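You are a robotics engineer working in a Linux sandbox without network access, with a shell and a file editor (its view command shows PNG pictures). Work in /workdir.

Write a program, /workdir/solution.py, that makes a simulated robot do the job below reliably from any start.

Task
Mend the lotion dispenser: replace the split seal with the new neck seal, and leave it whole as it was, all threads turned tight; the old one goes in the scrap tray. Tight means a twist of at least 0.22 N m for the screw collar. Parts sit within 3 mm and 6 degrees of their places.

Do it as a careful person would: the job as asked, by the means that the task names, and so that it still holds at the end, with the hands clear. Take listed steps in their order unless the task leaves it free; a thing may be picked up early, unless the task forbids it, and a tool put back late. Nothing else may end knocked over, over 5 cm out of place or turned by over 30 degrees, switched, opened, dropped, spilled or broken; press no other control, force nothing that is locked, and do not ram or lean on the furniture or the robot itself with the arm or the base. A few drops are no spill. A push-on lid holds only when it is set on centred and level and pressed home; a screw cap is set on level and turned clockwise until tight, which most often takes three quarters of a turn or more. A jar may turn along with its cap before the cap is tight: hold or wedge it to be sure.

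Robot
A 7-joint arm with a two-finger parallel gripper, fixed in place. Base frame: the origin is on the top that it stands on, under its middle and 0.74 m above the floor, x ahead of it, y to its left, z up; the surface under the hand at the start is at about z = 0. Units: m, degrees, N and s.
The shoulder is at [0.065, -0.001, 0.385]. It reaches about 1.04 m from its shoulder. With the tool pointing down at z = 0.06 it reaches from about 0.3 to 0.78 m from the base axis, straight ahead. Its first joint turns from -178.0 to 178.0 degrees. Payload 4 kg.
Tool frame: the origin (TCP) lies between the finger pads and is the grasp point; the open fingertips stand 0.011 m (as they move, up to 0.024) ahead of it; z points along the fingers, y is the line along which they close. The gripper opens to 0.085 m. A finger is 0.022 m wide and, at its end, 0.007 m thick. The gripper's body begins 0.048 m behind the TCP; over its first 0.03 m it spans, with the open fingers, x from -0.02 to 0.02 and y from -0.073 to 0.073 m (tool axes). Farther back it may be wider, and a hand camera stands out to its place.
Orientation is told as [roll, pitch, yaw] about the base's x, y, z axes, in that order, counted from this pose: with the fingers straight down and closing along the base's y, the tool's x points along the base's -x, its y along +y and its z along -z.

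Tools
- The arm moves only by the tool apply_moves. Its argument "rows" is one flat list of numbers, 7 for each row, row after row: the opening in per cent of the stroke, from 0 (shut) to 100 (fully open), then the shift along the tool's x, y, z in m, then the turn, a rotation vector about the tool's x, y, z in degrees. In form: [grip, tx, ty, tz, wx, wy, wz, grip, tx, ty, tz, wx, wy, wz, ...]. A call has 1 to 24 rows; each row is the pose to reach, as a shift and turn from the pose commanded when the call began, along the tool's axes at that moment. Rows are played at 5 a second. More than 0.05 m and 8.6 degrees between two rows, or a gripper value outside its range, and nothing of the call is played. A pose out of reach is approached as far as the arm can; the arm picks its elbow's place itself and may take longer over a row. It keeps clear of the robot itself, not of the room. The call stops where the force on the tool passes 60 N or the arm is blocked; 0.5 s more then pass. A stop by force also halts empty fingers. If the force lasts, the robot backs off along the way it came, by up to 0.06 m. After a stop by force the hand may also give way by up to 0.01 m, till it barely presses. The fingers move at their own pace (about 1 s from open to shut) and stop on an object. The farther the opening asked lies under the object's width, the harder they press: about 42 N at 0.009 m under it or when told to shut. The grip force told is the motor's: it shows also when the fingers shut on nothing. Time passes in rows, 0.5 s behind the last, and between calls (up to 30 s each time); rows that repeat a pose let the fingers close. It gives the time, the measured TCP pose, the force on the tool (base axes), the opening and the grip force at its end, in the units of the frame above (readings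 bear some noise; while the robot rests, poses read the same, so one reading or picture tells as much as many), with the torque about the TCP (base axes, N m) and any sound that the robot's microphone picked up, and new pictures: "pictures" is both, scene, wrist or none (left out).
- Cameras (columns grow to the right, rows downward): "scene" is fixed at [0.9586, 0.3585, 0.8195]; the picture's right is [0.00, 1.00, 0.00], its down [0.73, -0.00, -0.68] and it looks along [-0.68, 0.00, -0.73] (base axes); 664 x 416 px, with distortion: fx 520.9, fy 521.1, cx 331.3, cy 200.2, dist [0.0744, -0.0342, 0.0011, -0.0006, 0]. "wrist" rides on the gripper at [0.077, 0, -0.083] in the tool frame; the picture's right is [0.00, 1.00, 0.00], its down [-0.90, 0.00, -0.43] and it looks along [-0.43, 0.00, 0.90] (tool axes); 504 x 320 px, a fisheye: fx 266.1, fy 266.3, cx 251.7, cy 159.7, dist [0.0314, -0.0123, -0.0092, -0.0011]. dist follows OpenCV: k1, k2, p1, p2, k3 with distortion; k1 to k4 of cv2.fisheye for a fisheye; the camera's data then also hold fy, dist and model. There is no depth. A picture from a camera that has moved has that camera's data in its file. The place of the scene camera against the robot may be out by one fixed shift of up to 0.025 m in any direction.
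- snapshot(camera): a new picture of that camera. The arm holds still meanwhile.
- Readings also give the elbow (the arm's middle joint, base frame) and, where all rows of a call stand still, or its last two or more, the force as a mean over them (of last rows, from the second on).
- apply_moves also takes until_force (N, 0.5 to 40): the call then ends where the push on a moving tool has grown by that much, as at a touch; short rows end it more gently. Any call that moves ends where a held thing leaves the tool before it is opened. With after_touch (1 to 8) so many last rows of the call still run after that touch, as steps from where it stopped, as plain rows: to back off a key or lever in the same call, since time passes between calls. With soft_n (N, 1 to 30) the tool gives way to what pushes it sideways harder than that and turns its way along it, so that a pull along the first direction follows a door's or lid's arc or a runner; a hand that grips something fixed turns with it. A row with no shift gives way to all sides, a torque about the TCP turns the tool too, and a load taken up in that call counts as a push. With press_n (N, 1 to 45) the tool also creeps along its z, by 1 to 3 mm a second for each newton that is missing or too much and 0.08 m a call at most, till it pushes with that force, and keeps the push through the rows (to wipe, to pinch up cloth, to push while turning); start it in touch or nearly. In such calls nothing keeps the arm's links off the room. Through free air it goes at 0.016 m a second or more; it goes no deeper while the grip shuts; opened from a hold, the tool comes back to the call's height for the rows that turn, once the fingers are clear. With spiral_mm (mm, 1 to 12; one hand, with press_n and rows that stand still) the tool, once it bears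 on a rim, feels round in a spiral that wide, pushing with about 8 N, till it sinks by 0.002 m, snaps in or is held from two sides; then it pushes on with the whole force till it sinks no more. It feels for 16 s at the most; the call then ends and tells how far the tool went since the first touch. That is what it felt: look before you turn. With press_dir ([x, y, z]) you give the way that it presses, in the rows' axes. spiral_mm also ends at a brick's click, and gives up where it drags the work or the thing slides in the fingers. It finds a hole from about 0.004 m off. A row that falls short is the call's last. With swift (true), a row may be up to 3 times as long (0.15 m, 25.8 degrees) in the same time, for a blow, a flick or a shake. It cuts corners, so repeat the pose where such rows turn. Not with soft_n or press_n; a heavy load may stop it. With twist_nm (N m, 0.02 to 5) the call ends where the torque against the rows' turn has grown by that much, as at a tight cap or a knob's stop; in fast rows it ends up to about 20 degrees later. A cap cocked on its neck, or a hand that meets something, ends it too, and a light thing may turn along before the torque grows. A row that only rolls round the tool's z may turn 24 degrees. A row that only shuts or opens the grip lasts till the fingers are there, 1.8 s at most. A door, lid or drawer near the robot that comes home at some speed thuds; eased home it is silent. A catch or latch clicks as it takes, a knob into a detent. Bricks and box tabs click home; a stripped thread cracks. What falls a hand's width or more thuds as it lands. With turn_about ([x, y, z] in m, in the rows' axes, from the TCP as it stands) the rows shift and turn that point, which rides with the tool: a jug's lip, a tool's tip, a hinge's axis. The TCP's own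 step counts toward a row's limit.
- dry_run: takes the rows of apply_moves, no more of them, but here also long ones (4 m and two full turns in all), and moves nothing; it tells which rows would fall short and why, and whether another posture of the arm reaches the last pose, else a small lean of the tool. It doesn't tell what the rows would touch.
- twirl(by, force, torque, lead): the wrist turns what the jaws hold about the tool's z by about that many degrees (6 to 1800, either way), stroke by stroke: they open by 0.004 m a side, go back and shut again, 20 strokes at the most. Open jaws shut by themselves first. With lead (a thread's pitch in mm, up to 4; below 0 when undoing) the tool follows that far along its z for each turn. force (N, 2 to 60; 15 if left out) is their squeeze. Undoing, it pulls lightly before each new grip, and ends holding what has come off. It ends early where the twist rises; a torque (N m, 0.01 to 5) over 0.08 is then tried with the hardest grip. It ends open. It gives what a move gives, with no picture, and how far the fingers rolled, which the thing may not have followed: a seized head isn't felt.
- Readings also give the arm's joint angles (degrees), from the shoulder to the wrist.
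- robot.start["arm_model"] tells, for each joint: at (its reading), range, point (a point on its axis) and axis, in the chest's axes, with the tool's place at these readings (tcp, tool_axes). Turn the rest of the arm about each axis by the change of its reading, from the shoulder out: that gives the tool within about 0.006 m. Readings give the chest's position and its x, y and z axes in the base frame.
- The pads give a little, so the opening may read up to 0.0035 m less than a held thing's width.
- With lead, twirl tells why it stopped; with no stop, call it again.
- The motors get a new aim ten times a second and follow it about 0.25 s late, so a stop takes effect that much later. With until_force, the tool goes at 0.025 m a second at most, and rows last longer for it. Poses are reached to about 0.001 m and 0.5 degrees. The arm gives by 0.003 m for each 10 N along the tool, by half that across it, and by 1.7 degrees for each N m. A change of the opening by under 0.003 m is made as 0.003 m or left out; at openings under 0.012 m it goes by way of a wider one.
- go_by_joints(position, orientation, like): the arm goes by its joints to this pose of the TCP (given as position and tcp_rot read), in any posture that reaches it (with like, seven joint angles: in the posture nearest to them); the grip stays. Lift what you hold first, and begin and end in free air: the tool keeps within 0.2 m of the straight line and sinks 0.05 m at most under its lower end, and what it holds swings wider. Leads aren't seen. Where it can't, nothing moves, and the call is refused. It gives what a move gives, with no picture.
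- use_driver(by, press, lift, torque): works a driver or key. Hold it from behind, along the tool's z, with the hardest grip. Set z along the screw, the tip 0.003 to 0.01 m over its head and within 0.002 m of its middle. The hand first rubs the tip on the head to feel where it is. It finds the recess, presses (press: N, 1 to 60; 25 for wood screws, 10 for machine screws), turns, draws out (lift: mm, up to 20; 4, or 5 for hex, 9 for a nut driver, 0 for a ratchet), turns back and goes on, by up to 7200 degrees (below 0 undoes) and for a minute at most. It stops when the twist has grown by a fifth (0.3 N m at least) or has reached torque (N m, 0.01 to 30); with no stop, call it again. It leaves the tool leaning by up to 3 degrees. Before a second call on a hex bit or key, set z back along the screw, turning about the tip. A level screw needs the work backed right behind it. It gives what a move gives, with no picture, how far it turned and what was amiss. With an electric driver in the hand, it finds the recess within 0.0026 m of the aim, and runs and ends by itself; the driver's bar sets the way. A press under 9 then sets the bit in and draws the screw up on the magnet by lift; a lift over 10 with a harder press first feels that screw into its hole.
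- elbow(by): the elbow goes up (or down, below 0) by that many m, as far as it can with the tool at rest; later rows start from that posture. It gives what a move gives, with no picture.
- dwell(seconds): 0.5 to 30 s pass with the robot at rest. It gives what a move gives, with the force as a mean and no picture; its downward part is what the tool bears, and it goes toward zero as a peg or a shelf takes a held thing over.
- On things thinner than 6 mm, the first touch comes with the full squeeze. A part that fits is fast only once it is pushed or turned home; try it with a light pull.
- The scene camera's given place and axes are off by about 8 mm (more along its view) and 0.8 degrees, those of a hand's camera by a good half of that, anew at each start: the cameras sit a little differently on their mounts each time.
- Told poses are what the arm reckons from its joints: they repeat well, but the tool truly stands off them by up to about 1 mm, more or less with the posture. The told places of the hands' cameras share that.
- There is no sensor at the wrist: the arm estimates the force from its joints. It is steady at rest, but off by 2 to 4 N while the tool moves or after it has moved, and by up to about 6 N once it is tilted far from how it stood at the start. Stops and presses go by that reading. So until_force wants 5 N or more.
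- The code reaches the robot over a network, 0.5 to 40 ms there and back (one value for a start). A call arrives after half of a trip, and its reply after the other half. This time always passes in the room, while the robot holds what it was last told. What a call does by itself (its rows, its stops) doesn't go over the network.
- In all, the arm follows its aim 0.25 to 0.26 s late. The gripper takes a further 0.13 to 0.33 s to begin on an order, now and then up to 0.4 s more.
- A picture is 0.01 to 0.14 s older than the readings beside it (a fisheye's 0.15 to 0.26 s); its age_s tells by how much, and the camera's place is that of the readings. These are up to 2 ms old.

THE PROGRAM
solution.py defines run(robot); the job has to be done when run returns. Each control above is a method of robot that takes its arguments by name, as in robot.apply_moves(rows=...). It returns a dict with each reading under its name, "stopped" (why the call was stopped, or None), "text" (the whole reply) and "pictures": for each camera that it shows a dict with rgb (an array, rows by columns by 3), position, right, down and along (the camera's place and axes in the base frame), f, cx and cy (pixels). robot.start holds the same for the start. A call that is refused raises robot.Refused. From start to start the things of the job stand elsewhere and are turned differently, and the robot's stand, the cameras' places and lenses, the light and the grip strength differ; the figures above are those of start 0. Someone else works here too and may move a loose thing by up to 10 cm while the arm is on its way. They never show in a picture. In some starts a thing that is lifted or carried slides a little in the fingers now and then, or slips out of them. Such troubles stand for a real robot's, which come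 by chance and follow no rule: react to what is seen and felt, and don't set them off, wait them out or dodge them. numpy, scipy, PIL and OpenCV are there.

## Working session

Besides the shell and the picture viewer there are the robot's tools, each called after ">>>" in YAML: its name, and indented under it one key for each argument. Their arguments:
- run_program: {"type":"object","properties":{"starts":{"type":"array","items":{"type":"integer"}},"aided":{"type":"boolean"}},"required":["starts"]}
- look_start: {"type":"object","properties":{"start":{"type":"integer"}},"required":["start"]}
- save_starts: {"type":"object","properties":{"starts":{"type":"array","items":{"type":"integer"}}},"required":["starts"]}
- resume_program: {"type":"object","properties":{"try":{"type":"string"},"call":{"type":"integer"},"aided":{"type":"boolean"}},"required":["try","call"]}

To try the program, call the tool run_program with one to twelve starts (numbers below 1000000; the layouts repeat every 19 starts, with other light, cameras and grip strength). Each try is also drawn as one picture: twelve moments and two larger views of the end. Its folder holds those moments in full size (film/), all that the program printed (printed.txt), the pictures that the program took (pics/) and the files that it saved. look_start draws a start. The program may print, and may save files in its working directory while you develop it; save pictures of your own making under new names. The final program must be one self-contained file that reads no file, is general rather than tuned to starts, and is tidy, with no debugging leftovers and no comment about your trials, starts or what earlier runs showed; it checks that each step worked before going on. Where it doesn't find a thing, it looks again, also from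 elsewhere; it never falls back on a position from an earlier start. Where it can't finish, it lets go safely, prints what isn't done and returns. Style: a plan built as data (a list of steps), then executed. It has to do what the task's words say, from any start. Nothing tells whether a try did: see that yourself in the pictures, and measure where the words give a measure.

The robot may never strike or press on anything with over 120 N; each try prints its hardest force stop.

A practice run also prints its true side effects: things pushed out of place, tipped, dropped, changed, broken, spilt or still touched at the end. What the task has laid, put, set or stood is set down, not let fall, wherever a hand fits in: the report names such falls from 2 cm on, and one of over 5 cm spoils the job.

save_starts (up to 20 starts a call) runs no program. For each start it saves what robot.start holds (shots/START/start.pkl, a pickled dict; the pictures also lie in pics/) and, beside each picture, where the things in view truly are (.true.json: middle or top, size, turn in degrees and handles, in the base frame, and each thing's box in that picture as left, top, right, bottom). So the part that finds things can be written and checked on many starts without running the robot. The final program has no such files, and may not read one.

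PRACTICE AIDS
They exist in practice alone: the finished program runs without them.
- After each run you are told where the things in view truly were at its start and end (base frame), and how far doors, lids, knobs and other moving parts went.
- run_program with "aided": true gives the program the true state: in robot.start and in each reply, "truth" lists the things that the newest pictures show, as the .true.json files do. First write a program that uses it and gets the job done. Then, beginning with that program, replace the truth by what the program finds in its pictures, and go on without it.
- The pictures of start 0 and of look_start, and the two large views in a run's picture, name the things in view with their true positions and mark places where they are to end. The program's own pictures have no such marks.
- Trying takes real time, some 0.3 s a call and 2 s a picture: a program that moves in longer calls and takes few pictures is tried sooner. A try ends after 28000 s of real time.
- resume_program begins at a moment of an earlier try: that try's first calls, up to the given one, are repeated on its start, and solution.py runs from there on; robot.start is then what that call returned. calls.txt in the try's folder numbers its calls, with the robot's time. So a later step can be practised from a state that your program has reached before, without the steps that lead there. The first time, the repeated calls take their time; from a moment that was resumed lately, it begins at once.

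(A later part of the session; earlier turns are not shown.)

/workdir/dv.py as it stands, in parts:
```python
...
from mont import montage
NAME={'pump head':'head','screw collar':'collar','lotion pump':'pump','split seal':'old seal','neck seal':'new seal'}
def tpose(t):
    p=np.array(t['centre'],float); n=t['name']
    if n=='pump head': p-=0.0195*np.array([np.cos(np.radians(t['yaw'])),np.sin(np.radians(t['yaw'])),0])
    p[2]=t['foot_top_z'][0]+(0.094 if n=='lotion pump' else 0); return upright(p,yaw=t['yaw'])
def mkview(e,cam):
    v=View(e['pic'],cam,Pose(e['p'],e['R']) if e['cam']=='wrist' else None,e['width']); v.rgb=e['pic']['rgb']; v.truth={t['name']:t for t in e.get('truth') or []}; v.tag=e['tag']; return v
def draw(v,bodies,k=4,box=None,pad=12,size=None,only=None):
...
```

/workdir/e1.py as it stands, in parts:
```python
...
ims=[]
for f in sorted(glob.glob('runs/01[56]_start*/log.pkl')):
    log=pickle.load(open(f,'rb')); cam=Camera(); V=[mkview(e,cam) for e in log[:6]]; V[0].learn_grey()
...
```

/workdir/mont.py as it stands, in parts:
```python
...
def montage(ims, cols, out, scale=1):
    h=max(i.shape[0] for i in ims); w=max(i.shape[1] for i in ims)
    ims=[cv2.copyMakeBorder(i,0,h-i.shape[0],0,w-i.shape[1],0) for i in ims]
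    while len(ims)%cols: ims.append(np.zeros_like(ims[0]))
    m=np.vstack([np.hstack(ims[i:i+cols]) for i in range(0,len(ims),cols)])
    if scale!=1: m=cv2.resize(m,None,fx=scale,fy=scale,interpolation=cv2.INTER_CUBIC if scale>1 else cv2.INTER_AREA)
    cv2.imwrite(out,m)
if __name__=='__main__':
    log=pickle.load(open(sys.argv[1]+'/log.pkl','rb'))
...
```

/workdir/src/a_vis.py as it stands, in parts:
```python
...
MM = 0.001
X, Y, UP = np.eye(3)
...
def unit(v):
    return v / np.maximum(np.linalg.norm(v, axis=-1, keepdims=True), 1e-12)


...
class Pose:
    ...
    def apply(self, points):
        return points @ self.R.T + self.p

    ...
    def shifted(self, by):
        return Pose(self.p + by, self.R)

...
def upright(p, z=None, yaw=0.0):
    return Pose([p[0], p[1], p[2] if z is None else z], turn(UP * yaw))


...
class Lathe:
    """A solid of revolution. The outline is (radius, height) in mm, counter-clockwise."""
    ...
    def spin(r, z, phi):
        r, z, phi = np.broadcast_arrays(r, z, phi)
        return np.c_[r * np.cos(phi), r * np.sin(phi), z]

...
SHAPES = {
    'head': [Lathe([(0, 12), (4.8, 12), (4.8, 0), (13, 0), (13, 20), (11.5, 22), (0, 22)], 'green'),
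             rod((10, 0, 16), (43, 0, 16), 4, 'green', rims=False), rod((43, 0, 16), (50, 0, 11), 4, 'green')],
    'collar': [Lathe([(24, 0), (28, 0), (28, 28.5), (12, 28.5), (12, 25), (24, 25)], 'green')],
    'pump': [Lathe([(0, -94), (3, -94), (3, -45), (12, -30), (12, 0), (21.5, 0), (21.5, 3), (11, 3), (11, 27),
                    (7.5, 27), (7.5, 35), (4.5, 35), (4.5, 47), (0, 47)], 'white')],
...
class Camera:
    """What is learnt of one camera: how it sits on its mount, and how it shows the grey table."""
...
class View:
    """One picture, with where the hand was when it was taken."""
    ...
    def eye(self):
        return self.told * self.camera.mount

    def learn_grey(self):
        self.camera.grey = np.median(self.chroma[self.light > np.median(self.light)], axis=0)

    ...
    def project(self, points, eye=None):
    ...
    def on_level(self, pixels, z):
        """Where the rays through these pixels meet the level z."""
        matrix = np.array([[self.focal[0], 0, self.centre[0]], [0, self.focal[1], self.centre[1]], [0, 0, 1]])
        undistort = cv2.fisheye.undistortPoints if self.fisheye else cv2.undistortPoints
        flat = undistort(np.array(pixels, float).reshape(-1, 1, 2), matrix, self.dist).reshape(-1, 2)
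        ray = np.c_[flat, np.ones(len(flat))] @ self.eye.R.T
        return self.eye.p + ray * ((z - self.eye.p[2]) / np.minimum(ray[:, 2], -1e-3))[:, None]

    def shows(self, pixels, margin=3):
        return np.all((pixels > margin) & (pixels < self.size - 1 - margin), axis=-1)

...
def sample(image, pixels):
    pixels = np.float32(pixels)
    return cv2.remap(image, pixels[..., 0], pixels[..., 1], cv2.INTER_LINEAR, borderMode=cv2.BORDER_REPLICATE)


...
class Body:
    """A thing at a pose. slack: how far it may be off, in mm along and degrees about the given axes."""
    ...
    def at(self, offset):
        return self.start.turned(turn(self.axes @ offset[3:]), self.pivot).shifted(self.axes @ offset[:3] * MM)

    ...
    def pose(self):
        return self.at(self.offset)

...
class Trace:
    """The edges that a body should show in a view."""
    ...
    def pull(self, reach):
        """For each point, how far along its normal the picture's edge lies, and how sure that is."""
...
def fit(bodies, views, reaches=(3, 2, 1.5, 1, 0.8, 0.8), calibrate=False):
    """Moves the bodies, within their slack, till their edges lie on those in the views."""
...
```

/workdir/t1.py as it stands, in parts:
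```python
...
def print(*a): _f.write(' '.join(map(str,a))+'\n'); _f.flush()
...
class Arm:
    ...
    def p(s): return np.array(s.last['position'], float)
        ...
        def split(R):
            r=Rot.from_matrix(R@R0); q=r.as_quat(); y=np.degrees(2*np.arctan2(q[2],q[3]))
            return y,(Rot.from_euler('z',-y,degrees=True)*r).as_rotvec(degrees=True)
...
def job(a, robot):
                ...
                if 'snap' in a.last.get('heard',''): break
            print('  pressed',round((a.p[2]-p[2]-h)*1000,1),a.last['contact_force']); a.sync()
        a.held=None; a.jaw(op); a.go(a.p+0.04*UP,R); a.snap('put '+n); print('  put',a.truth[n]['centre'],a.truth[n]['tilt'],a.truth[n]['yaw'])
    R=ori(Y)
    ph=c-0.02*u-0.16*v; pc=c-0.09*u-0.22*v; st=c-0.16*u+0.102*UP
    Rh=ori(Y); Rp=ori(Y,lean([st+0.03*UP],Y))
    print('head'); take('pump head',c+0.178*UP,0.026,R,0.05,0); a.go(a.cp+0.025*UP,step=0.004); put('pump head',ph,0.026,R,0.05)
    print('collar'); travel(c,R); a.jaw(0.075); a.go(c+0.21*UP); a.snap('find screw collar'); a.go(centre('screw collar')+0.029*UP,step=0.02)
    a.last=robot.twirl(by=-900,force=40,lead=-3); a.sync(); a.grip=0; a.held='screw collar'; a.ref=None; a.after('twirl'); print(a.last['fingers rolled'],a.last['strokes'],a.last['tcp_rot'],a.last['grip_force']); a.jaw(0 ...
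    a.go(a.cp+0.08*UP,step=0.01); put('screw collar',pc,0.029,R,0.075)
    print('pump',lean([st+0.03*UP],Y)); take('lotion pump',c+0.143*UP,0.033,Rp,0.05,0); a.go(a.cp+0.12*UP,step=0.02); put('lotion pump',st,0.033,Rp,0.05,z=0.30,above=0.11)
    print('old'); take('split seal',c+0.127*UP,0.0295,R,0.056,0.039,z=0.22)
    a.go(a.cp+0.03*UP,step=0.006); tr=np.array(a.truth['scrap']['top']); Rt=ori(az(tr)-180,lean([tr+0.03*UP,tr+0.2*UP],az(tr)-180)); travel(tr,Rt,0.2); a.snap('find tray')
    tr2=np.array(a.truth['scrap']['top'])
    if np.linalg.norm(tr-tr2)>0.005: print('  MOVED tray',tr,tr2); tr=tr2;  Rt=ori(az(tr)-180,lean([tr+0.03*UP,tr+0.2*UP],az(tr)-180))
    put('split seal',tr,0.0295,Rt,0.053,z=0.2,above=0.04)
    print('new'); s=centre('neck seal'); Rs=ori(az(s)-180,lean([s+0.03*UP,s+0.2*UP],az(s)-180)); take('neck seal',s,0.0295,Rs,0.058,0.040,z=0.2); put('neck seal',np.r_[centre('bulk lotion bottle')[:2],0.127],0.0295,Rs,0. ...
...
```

View /workdir/v/m.png

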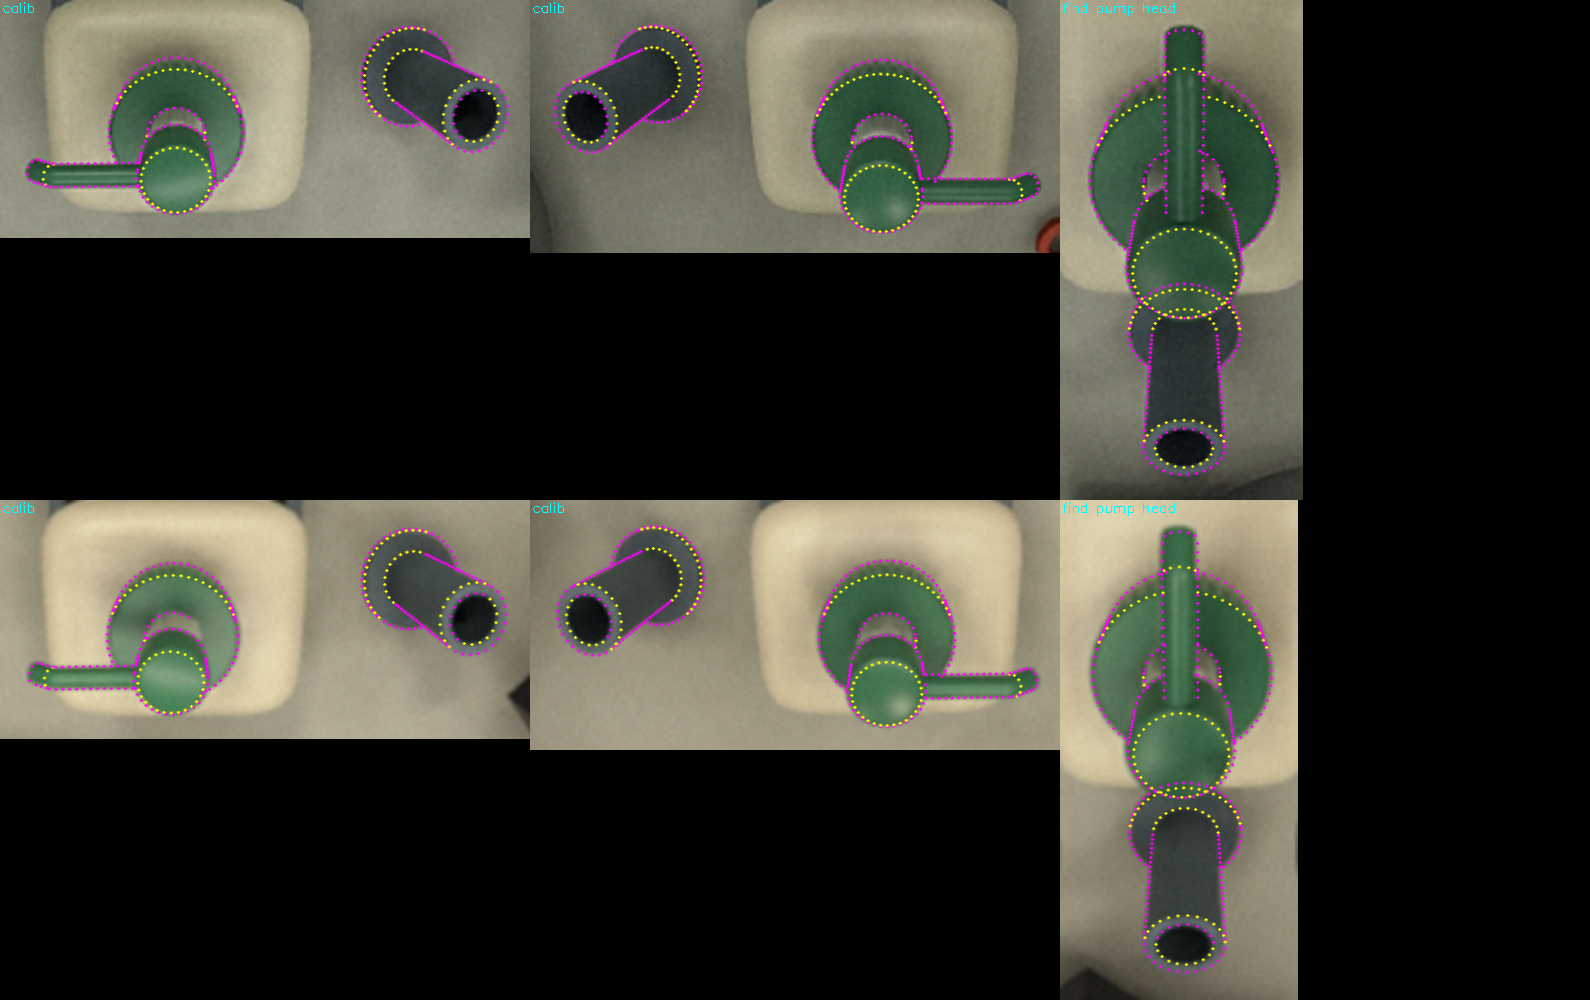

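```bash
cd /workdir && cat > e2.py <<'E'
# joint shape refinement
from dv import *
import collections
def scene_bodies(v,stand,Tall):
    B=[]
    for n,t in v.truth.items():
        if n in NAME and t['tilt']<20: B.append(Body(NAME[n],tpose(t),(3,3,0,0,0,5*(n=='pump head'))))
    B.append(Body('stand',stand))
    return B
def load(f):
    log=pickle.load(open(f,'rb')); cam=Camera(); V=[mkview(e,cam) for e in log if e['cam']=='wrist']; V[0].learn_grey()
    for v,e in zip(V,log): v.held=e['held']
    return V,cam
def calib(V):
    T=V[2].truth; c=tpose(T['screw collar']); h=tpose(T['pump head'])
    B=[Body('collar',c,(10,10,0,0,0,0)),Body('head',h,(10,10,0,0,0,10)),Body('stand',upright(c.apply(np.array([-0.16,0,0])),0),(10,10,0,0,0,0)),Body('pump',upright(c.p,0.143))]
    fit(B,V[:5],(8,8,6,5,4,3,2,2,1.5,1,0.8,0.8),calibrate=True); return B
HOMEZ={'head':(0,0.178),'collar':(0,0.1275,0.121),'pump':(0.102,0.143),'old seal':(0.004,0.127),'new seal':(0,0.127)}
if __name__=='__main__':
  ACC=collections.defaultdict(lambda:[0,0,0])
  ims=collections.defaultdict(list)
  for f in sorted(glob.glob('runs/01[56]_start*/log.pkl')):
    V,cam=load(f); B0=calib(V); k=B0[0].offset[:3]*MM; out=[]
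    for i,v in enumerate(V):
        if i<5: B=B0; tg=B0[:3]
        else:
            n=v.tag.split(' ',1)[-1]
            if n not in NAME or n not in v.truth or v.tag.startswith(('carried','over')) or v.tag=='grip screw collar': continue
            B=[Body(NAME[m],tpose(t).shifted(k)) for m,t in v.truth.items() if m in NAME and m!=n and t['tilt']<3]+[Body('stand',B0[2].pose)]
            P=tpose(v.truth[n]).shifted(k)
            if v.truth[n]['tilt']>2: continue
            z=min(HOMEZ[NAME[n]],key=lambda z:abs(z-P.p[2])); 
            if abs(z-P.p[2])>0.0016: continue
            P.p[2]=z; b=Body(NAME[n],P,(3,3,0,0,0,5*(n=='pump head'))); B.append(b); fit(B,[v]); tg=[b]
            out.append(f"{v.tag[0]}{b.name[0]}{np.round(b.offset[:2],1)}")
            if f.endswith('start9/log.pkl'): ims[0].append(draw(v,B,size=(260,330),only=[b.name]))
        for b in tg:
            tr=Trace(v,b,B,2.0); miss,w=tr.pull(1.0); L=b.shape[0]; o=L.outline; n_=len(o)
            rz=np.c_[np.hypot(*tr.at[:,:2].T),tr.at[:,2]]; e=np.roll(o,-1,0)-o
            s=np.clip(np.einsum('nkd,kd->nk',rz[:,None]-o,e)/np.sum(e*e,1),0,1); d=np.linalg.norm(rz[:,None]-o-s[...,None]*e,axis=2); j=d.argmin(1); ok=d.min(1)<1e-5; s=s[np.arange(len(j)),j]
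            rad=np.c_[unit(tr.at[:,:2]),0*s]
            dr=np.sum((v.project(b.pose.apply(tr.at+rad*1e-4))-tr.pixels)*tr.normal,1)*10; dz=np.sum((v.project(b.pose.apply(tr.at+UP*1e-4))-tr.pixels)*tr.normal,1)*10
            J=np.zeros((len(j),2*n_)); I=np.arange(len(j))
            for jj,ww in((j,1-s),((j+1)%n_,s)): J[I,2*jj]+=ww*dr; J[I,2*jj+1]+=ww*dz
            w=w*ok; A=ACC[b.name]; A[0]=A[0]+J.T@(J*w[:,None]); A[1]=A[1]+J.T@(w*miss)
    print(f[5:16],np.round(k*1000,1)[:2],' '.join(out).replace('  ',' ').replace('[ ','['))
  for n,(H,g,_) in ACC.items():
    d=np.linalg.solve(H+np.eye(len(g))*30,g).reshape(-1,2); print(n,[ (tuple(np.round(a*1000,1).tolist()),np.round(b,2).tolist()) for a,b in zip(SHAPES[n][0].outline,d) if abs(b).max()>0.02])
  montage(ims[0],6,'v/m.png')
E
python3 e2.py
```

```text
015_start8/ [0.9 0.3] gh[-0.3 0.1] ph[-0.5 -0.1] fc[-0. -0.3] pc[0.2 -0. ] fp[0.3 0.1] gp[-0.2 -0.4] pp[0.2 -0.2] fo[-1.2 0.2] go[-1.3 0. ] po[-0.4 0.5] fn[-0.4 -0.1] gn[-1.  0.3] pn[0.3 -0.3] fp[-0.2 -1.3] gp[-0.1 -0.5] pp[1.4 0.3] fc[-0.4 -0. ] pc[-0.2 0.3] fh[-1.5 -0.2] gh[0.4 0.1]
016_start0/ [0.6 1.6] gh[0.7 0.5] ph[-1.7 -0.2] fc[0.3 0.9] pc[-1.1 -0.6] fp[0.1 1.5] gp[0.7 1.1] pp[0.2 0.6] fo[-0.2 0.6] go[-0.7 -0.3] po[-1.5 -1. ] fn[0.2 0.5] gn[-0.2 -0.6] pn[0.4 -0.6] fp[0.8 0.9] gp[0.5 0.4] pp[1.1 -0.1] fc[0.6 0.2] pc[0.3 0. ] fh[-0.1 -0.1] gh[-0.6 0. ] ph[0.2 -0.7]
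016_start1/ [ 0.1 -0.2] gh[0.5 -0.1] ph[-0.7 -0.7] fc[0.9 -0.1] pc[-0.6 -0.3] fp[2.4 0.2] gp[1.4 0.4]
016_start12 [2.4 0.4] gh[-0.7 -0.2] ph[-2. -2.1] fc[0.7 1.4] pc[-1.5 -2.7] fp[0.4 2.1] gp[-0.7 0.2] pp[-0.5 -0.9] fo[-0.6 1.4] go[-1.7 -1.3] po[-1.3 -2.5] fn[-1.1 -2.1] gn[-1.6 -1.7] pn[-2. -0.8] fp[0.1 -0. ] gp[-0.5 -0.1] pp[-1.2 -0.4] fc[0.1 0.2] pc[-1.4 -1.9] fh[-1.3 0.3] gh[-0.8 -0.8] ph[-1.6 -1. ]
016_start13 [-0.5  0.3] gh[0.1 0.1] ph[-1.3 0.1] fc[0.1 -0.4] pc[-1.7 1.9] fp[1.5 -1.1] gp[1.1 -0.1] pp[-0.1 -0. ] fo[-0.3 0.4] go[-0.9 0.7] po[-1.2 0. ] fn[-1.2 0.4] fn[0.3 -1.6] gn[-0.8 0.5] pn[-2.3 -0. ] fp[2.1 0. ] gp[-0.6 -0.3] pp[1. -0.2] fc[1.8 0.8] pc[-0.5 0.1] fh[1.9 -0.1] gh[-0.2 0.4] ph[0.3 0.1]
016_start2/ [-0.4  0.3] gh[1.3 0.3]
016_start3/ [ 1.  -0.1] gh[0.4 0.6] ph[-1.6 -0.8] fc[0.4 1.1] pc[-1.4 -0.4] fp[0.4 1.9] gp[0.5 0.8] pp[-0.5 1.1] fo[-0.3 0.4] go[-1.5 0. ] po[-1.1 0.1] fn[1.2 1. ] gn[-0.  0.4] pn[-1.2 0. ] fp[0.5 0.2] gp[-0.1 0.7] pp[0.1 1.5] fc[0.6 0.4] pc[-0.6 0.2] fh[0.4 0.3] gh[-1. 1.] ph[-1. -0.]
016_start5/ [0.6 0.8] gh[-0.1 -0.6] ph[-2. -2.2] fc[0.3 0.1] pc[-2.1 -2.6] fp[0.6 -0.2] gp[-0.  0.1] pp[-0.4 -1. ] fo[0.2 0.5] go[-1.9 -0.8] po[-1.8 -2.5] fn[-0.8 -1.8] gn[-1.3 -1. ] pn[-2.2 -1.7] fp[0.7 1. ] gp[-0.6 -0.5] pp[-1. -0.1] fc[0.1 1.1] pc[-1. -1.6] fh[-1.1 1.3] gh[-0.9 -0.1] ph[-1.5 -1. ]
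016_start6/ [ 0.2 -1.1] gh[1.3 0.4] ph[-2.7 0. ] fc[0.1 -0.8] pc[-1.5 0.9] fp[1.5 -0.1] gp[1.1 0.1] pp[1.5 -0.5] fo[-0.2 0.7] go[-1. -0.] po[-0.2 0.1] fn[0.3 0.6] gn[-0.5 0.1] pn[-1.2 1. ] fp[1.3 0.2] gp[0.8 -0.3] pp[0.6 0.2] fc[-0.8 0.2] pc[-0. -0.4] fh[-0.7 0.1] gh[-0.6 1.5] ph[1.2 0.5]
016_start7/ [ 0.7 -1.5] gh[0.1 1.2] ph[-2.  1.2] fc[1.1 0.9] pc[-2.3 0.7] fp[1.8 1.1] gp[0.5 0.6] pp[0.1 0.6] fo[1.5 1.9] go[-0.  0.8] po[-0.4 0.8] fn[1.9 -0.4] gn[-0.7 1.4] pn[-0.2 0.7] fp[2.5 1.3] gp[1. 0.8] pp[-0.5 0.4] fc[-1.2 0.7] pc[-0.7 0.8] fh[1.1 0.8] gh[-0.7 1.6] ph[-0.9 0.7]
016_start9/ [1.  0.7] gh[1. 0.1] ph[-0.6 -2. ] fc[-0.1 -1.1] pc[-0.4 -1.7] fp[1.1 1. ] gp[0.7 -0. ] pp[1.6 -0.5] fo[-0.8 -0.1] go[0.5 -0.7] po[-0.7 -1.9] fn[0.8 1.4] gn[0.6 -0.6] pn[-0.3 -1.1] fp[1.9 0.3] gp[0.9 -0. ] pp[1.4 -0.1] fc[0.3 -0.1] pc[0.8 -0.7] fh[0.2 -0.8] gh[-0.8 -0.4] ph[1.1 -0.9]
collar [((24.0, 0.0), [0.3, 0.17]), ((28.0, 0.0), [-0.23, -0.95]), ((28.0, 28.5), [0.32, -0.52]), ((12.0, 28.5), [-0.2, 0.24]), ((12.0, 25.0), [-0.1, 1.49])]
head [((13.0, 0.0), [-0.22, -0.28]), ((13.0, 20.0), [-0.02, 0.19]), ((11.5, 22.0), [0.28, 0.17])]
stand [((35.0, 0.0), [-0.58, -0.2]), ((35.0, 6.0), [-0.39, -1.94]), ((20.5, 6.0), [-0.51, -0.09]), ((20.5, 102.0), [-0.35, 0.01]), ((14.5, 102.0), [-0.65, -0.01])]
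pump [((3.0, -94.0), [0.02, 0.12]), ((3.0, -45.0), [0.22, -0.0]), ((12.0, -30.0), [0.23, 0.01]), ((21.5, 0.0), [0.09, 0.86]), ((21.5, 3.0), [0.5, -0.04]), ((11.0, 3.0), [-0.03, 1.13]), ((11.0, 27.0), [-0.07, 0.06]), ((7.5, 27.0), [-0.27, -1.13]), ((7.5, 35.0), [0.08, 0.31]), ((4.5, 35.0), [0.12, 0.03]), ((4.5, 47.0), [0.18, 0.5])]
old seal [((13.5, 0.0), [0.37, 0.68]), ((22.5, 6.0), [0.07, 0.43]), ((22.5, 16.0), [0.23, -0.06]), ((13.5, 16.0), [0.25, -0.26])]
new seal [((13.5, 0.0), [0.53, 0.15]), ((22.5, 6.0), [0.2, 0.37]), ((22.5, 16.0), [0.27, 0.29]), ((13.5, 16.0), [0.35, -0.24])]
```

View /workdir/v/m.png

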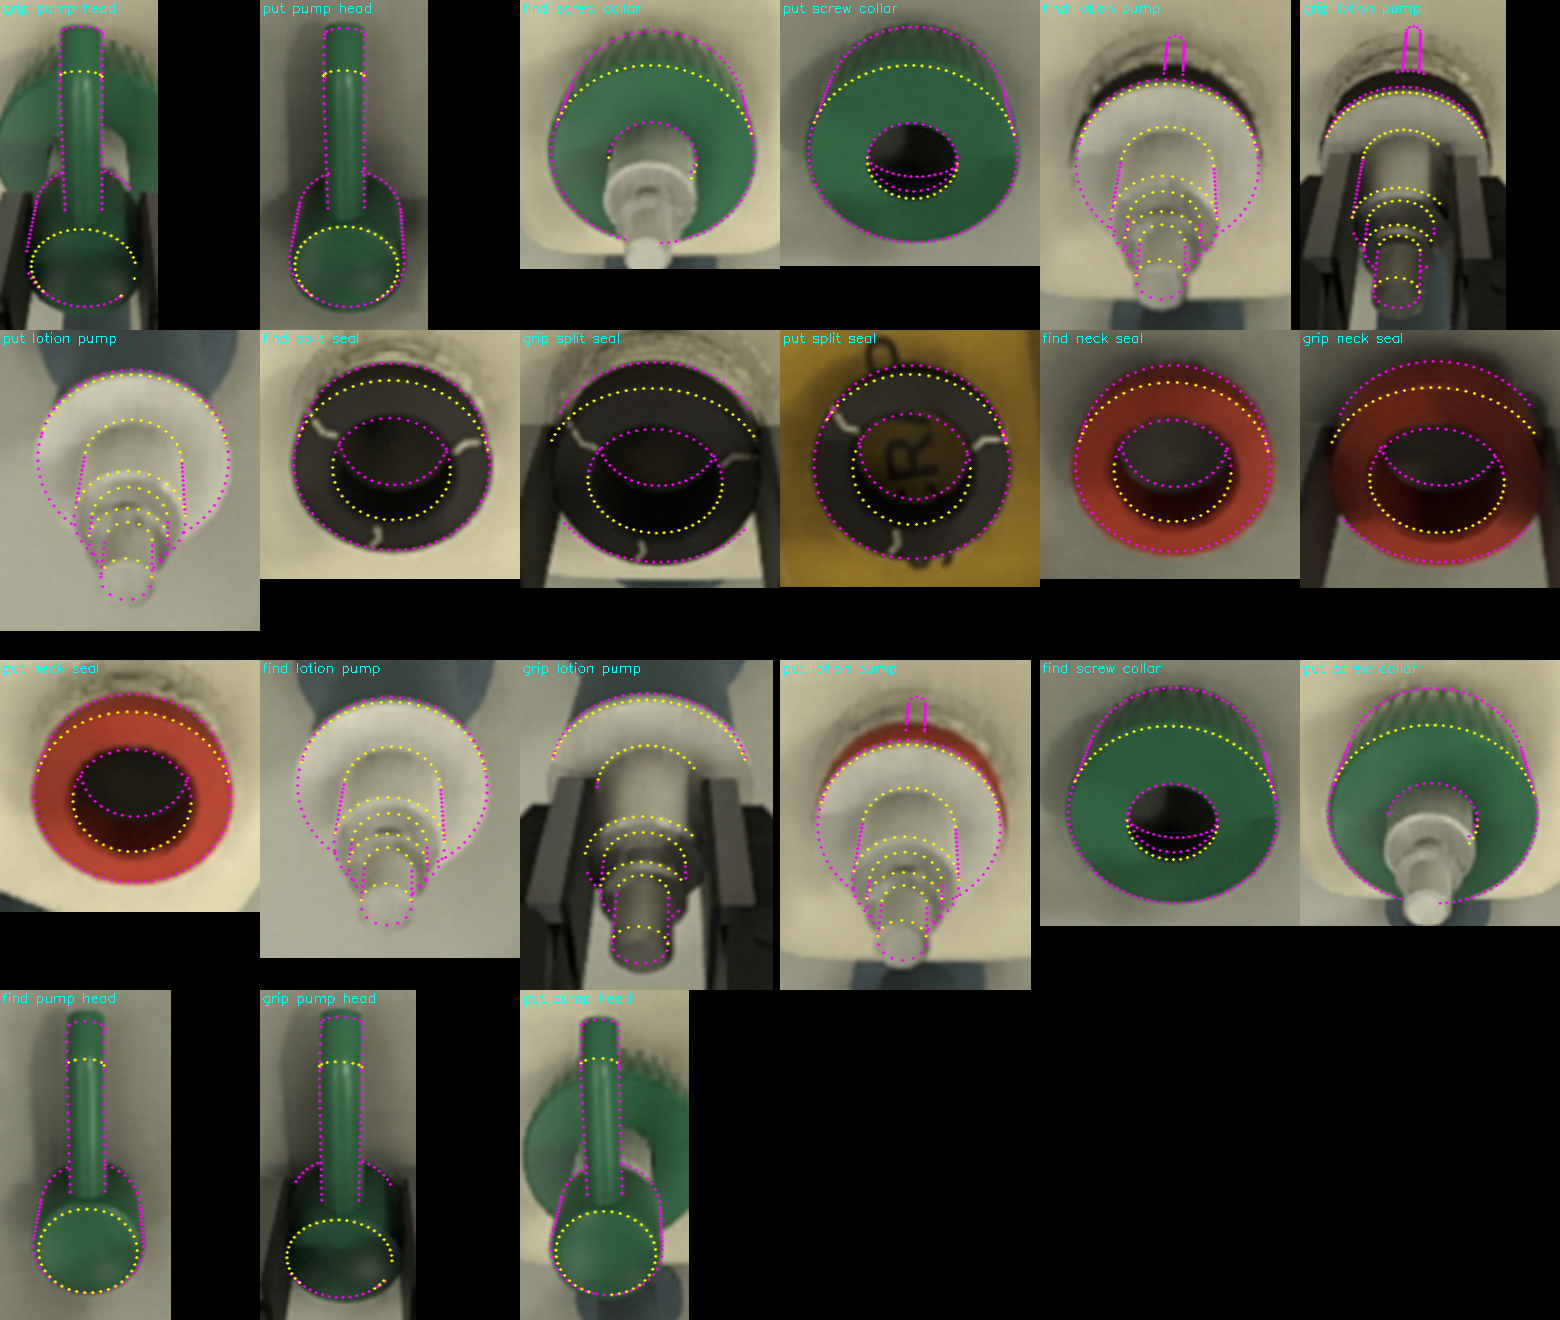

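```bash
cd /workdir
cat > e3.py <<'E'
from dv import *
def ring(radius, z, count=8):
    return Lathe.spin(radius * MM, z * MM, np.arange(count) * 2 * np.pi / count)
PROBES = {
 'dispenser': [('green', 1, ring(18, 138)), ('green', 1, ring(6, 189)), ('green', -1, ring(48, 120)), ('green', -1, ring(30, 215)), ('cream', 1, ring(42, 95)), ('blue', 1, ring(72, 10,12))],
}
def scan(views, probes, cells):
    total=0
    for v in views:
        for colour, sign, pts in probes:
            px=v.project(cells[:,None]+pts)
            total=total+sign*(sample(v.colour(colour),px)*v.shows(px,0)).mean(1)
    return total/len(views)
ims=[]
for s in range(19):
    st=pickle.load(open(f'shots/{s}/start.pkl','rb')); import json
    T={t['name']:t for t in json.load(open(f'shots/{s}/pics/000_scene.true.json'))['things']}
    cam=Camera(); v=View(st['pictures']['scene'],cam); v.learn_grey()
    r,c=np.nonzero(v.colour('green')>0.5); cells=v.on_level(np.c_[c,r],0.138)*[1,1,0]; cells=cells[(np.hypot(*cells[:,:2].T)<0.9)]
    sc=scan([v],PROBES['dispenser'],cells); i=sc.argmax(); far=np.linalg.norm(cells-cells[i],axis=1)>0.06
    print(s,np.round((cells[i]-T['screw collar']['centre'])[:2]*1000),round(sc[i],2),round(sc[far].max(),2),[round(float(scan([v],[p],cells[i:i+1])[0]),2) for p in PROBES['dispenser']],np.round(cam.grey,2))
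    if s in(0,4,6,8,16,3):
        o=np.dstack([v.colour('blue')+v.colour('cream')*0.5,v.colour('green')+v.colour('yellow')+v.colour('cream')*0.5,v.colour('red')+v.colour('yellow')+v.colour('cream')*0.5]); ims.append(np.uint8(np.clip(o,0,1)*255))
montage(ims,3,'v/m.png',0.8)
E
python3 e3.py
```

```text
0 [  8. -11.] 2.38 1.45 [0.87, 1.0, 0.0, -0.13, 0.31, 0.33] [ 0.06 -0.17]
1 [18. 10.] 2.31 1.36 [0.99, 1.0, -0.21, -0.14, 0.32, 0.35] [ 0.   -0.12]
2 [-26. -23.] 2.41 1.49 [1.0, 1.0, -0.25, -0.12, 0.34, 0.44] [ 0.02 -0.15]
3 [ 2. 11.] 2.2 1.68 [0.85, 0.96, -0.2, -0.12, 0.33, 0.38] [-0.01 -0.1 ]
4 [-5. 28.] 2.65 1.5 [0.99, 0.98, -0.16, -0.12, 0.43, 0.53] [ 0.02 -0.1 ]
5 [ 12. -12.] 2.14 1.47 [0.88, 0.96, -0.12, -0.12, 0.21, 0.33] [ 0.   -0.11]
6 [20. 14.] 2.13 1.45 [0.83, 0.88, -0.11, -0.02, 0.28, 0.27] [-0.04 -0.1 ]
7 [10.  2.] 2.26 1.69 [0.95, 0.92, -0.2, -0.12, 0.3, 0.41] [-0.06 -0.04]
8 [-5. 11.] 2.31 1.06 [0.83, 1.0, -0.11, -0.14, 0.22, 0.5] [ 0.01 -0.14]
9 [12.  9.] 2.24 1.55 [0.98, 1.0, -0.22, -0.16, 0.29, 0.34] [ 0.03 -0.16]
10 [ 9. 16.] 2.57 1.48 [1.0, 0.98, -0.25, -0.13, 0.59, 0.38] [ 0.01 -0.13]
11 [-26.  -1.] 2.52 1.51 [0.94, 1.0, -0.25, -0.12, 0.39, 0.56] [-0.04 -0.11]
12 [-1. -2.] 2.28 1.15 [0.87, 0.95, 0.0, -0.17, 0.3, 0.33] [ 0.02 -0.14]
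13 [16. 12.] 2.41 1.75 [0.87, 1.0, 0.0, -0.13, 0.3, 0.36] [-0.01 -0.05]
14 [-28.  47.] 2.53 1.74 [1.0, 0.95, -0.24, -0.12, 0.39, 0.56] [ 0.03 -0.12]
15 [ 1. -2.] 2.13 1.84 [0.77, 0.95, -0.19, -0.12, 0.23, 0.48] [ 0.02 -0.1 ]
16 [-19.  -9.] 1.96 1.38 [0.87, 0.88, -0.12, -0.16, 0.05, 0.43] [-0.   -0.16]
17 [ 29. -11.] 2.53 1.77 [1.0, 0.95, -0.03, -0.22, 0.49, 0.33] [ 0.02 -0.17]
18 [-17.  17.] 2.65 1.41 [0.96, 1.0, -0.02, -0.2, 0.5, 0.41] [-0.03 -0.11]
```

View /workdir/v/m.png

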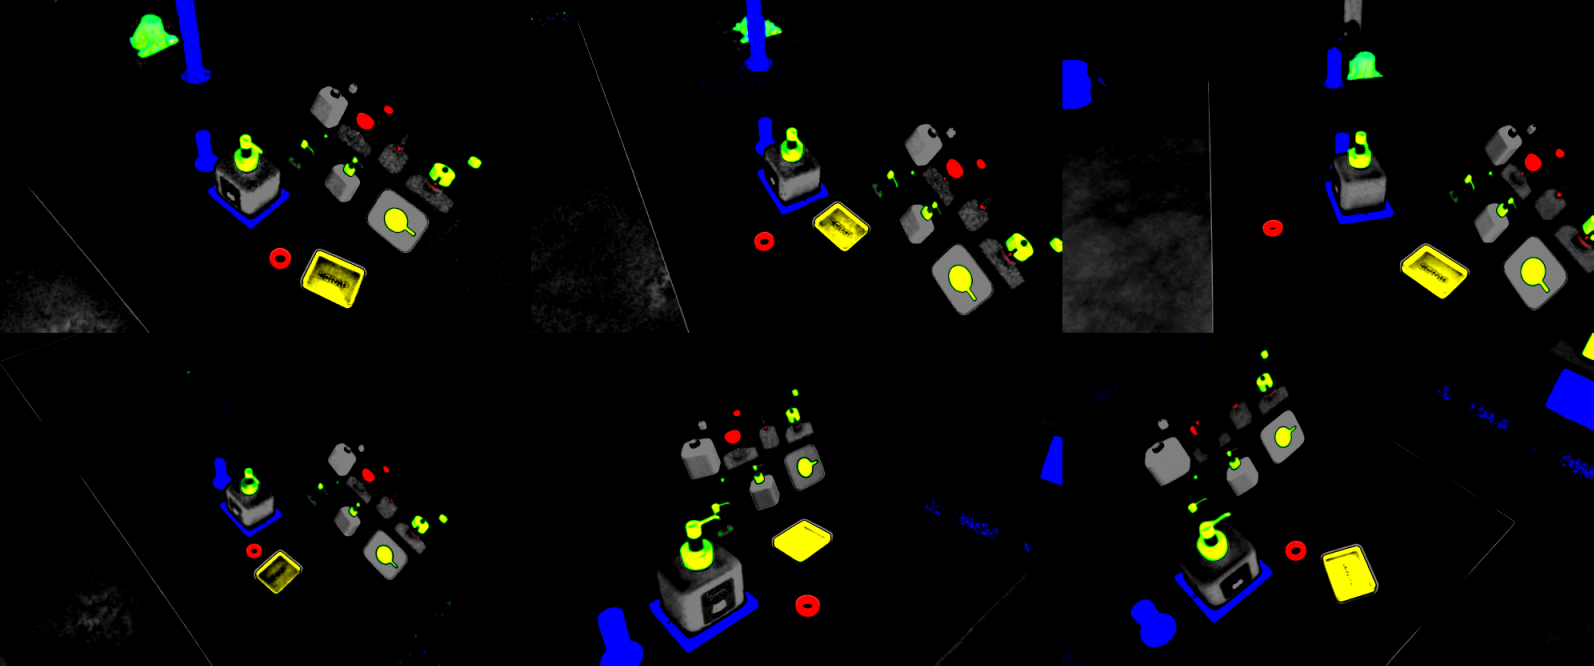

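```bash
cd /workdir && cat > e4.py <<'E'
import pickle,numpy as np,json
for s in range(19):
    st=pickle.load(open(f'shots/{s}/start.pkl','rb')); m=st['arm_model']
    if s==0: print(st.keys()); print(m)
    T={t['name']:t for t in json.load(open(f'shots/{s}/pics/000_scene.true.json'))['things']}
    print(s,st['position'],st['tcp_rot'],st['chest position'],st['joint angles'],T['screw collar']['centre'],T['screw collar']['yaw'])
E
python3 e4.py; grep -h -i -A3 "dry" runs/00*/printed.txt | head -20
```

```text
dict_keys(['stopped', 'text', 't', 'position', 'tcp_rot', 'contact_force', 'torque', 'width', 'grip_force', 'joint angles', 'elbow', 'chest position', 'chest axes', 'pictures', 'arm_model'])
{'at': [82.09, 28.29, -6.44, 83.53, 3.3, 68.31, 91.04], 'range': [[-175.0, 175.0], [-126.0, 126.0], [-175.0, 175.0], [2.0, 145.0], [-175.0, 175.0], [-117.0, 117.0], [-175.0, 175.0]], 'point': [[0.0599, 0.0, -0.1283], [0.0652, -0.0007, 0.0001], [0.0852, 0.0972, 0.1853], [0.0925, 0.1962, 0.3709], [0.0896, 0.3902, 0.2944], [0.0912, 0.4886, 0.2553], [0.0911, 0.4888, 0.0878]], 'axis': [[-0.0003, 0.0001, 1.0], [-0.9905, 0.1376, -0.0004], [-0.0649, -0.4695, -0.8805], [-0.9978, 0.0389, 0.0528], [-0.0168, -0.9294, 0.3688], [-0.9998, 0.0178, -0.0007], [-0.0007, -0.0009, 1.0]], 'slides': [False, False, False, False, False, False, False], 'tcp': [0.0912, 0.4889, -0.0542], 'tool_axes': [[-1.0, -0.0004, -0.0007], [-0.0004, 1.0, 0.0009], [0.0007, 0.0009, -1.0]]}
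0 [0.0911, 0.489, 0.3307] [0.1, 0.0, 0.0] [0.0002, -0.0, 0.3847] [82.1, 28.3, -6.4, 83.5, 3.3, 68.3, 91.0] [0.311, 0.325, 0.135] 45.0
1 [0.326, 0.3353, 0.4134] [0.0, 0.0, 0.0] [0.0002, 0.0001, 0.3849] [48.0, 16.8, -4.7, 85.2, 1.4, 78.1, 127.3] [0.5, 0.16, 0.135] 0.0
2 [0.4592, 0.026, 0.4577] [0.0, -0.1, 0.0] [0.0001, 0.0002, 0.3847] [-44.8, 35.5, -88.9, 81.8, 35.8, 95.9, 140.5] [0.382, 0.396, 0.135] 45.0
3 [0.2415, 0.3695, 0.4409] [0.0, -0.1, 0.1] [0.0001, -0.0002, 0.3846] [61.8, 13.8, -2.6, 84.2, 0.7, 82.0, 115.7] [0.311, 0.396, 0.135] 45.0
4 [0.5034, 0.0062, 0.3758] [0.0, 0.0, -0.1] [0.0002, -0.0001, 0.3849] [-42.1, 49.2, -90.4, 86.1, 49.3, 92.9, 134.8] [0.45, 0.11, 0.135] 0.0
5 [0.3017, 0.339, 0.4319] [0.0, 0.0, 0.0] [-0.0002, 0.0, 0.3849] [53.7, 14.6, -0.8, 84.7, 0.2, 80.7, 125.5] [0.24, 0.467, 0.135] 45.0
6 [0.5236, -0.1468, 0.3819] [0.0, -0.1, -0.1] [0.0, -0.0001, 0.3849] [9.0, 29.0, 44.0, 79.4, -20.1, 79.4, -145.0] [0.45, 0.01, 0.135] 0.0
7 [0.4495, 0.0994, 0.4571] [0.0, 0.0, -0.1] [0.0, 0.0, 0.3849] [-30.6, 24.9, -69.3, 81.7, 23.1, 89.0, 142.7] [0.45, 0.06, 0.135] 0.0
8 [0.4398, 0.3191, 0.39] [0.0, 0.0, 0.0] [-0.0001, 0.0002, 0.3849] [36.1, 26.8, -6.3, 74.6, 2.9, 78.7, 137.7] [0.4, 0.11, 0.135] 0.0
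9 [0.1148, 0.4452, 0.3663] [0.0, 0.0, 0.0] [-0.0, 0.0001, 0.3849] [79.9, 21.2, -4.2, 87.7, 1.6, 71.2, 95.7] [0.17, 0.537, 0.135] 45.0
10 [0.4818, 0.2448, 0.366] [0.0, -0.1, 0.0] [-0.0, -0.0002, 0.3851] [18.7, 27.5, -18.1, 79.5, 8.6, 74.3, 142.8] [0.45, 0.11, 0.135] 0.0
11 [0.248, 0.283, 0.4275] [-0.1, 0.1, -0.3] [-0.0, 0.0002, 0.3849] [56.7, 4.5, 0.5, 97.8, -0.1, 77.7, 123.6] [0.5, 0.16, 0.135] 0.0
12 [0.3763, 0.2288, 0.4598] [0.1, 0.0, 0.1] [0.0001, 0.0001, 0.3849] [12.7, 12.6, -29.5, 84.0, 6.2, 84.9, 138.0] [0.24, 0.537, 0.135] 45.0
13 [0.4139, 0.2897, 0.3297] [-0.1, 0.0, 0.2] [0.0, -0.0001, 0.3848] [29.9, 24.9, -13.6, 90.0, 6.3, 65.9, 135.4] [0.45, 0.01, 0.135] 0.0
14 [0.5366, -0.0862, 0.366] [0.0, 0.0, 0.0] [0.0001, 0.0001, 0.3847] [19.6, 30.9, 49.7, 81.9, -23.6, 78.0, -149.1] [0.45, 0.06, 0.135] 0.0
15 [0.497, -0.2196, 0.3523] [0.0, 0.1, 0.0] [0.0, 0.0001, 0.3848] [-6.8, 28.7, 32.1, 82.1, -15.4, 73.6, -140.0] [0.45, 0.01, 0.135] 0.0
16 [0.4261, 0.1005, 0.4332] [0.0, -0.1, 0.0] [-0.0, -0.0003, 0.3847] [-35.7, 24.2, -74.6, 89.4, 23.4, 84.2, 140.1] [0.4, 0.11, 0.135] 0.0
17 [0.053, 0.4614, 0.4135] [0.2, 0.1, -4.7] [0.0, 0.0002, 0.3848] [81.8, 21.8, -13.3, 78.6, 4.9, 79.9, 80.2] [0.311, 0.396, 0.135] 45.0
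18 [0.3305, 0.3192, 0.4601] [0.0, 0.0, 0.0] [0.0001, 0.0001, 0.3849] [54.2, 14.3, 6.3, 79.9, -1.6, 85.8, 132.0] [0.55, 0.21, 0.135] 0.0
```

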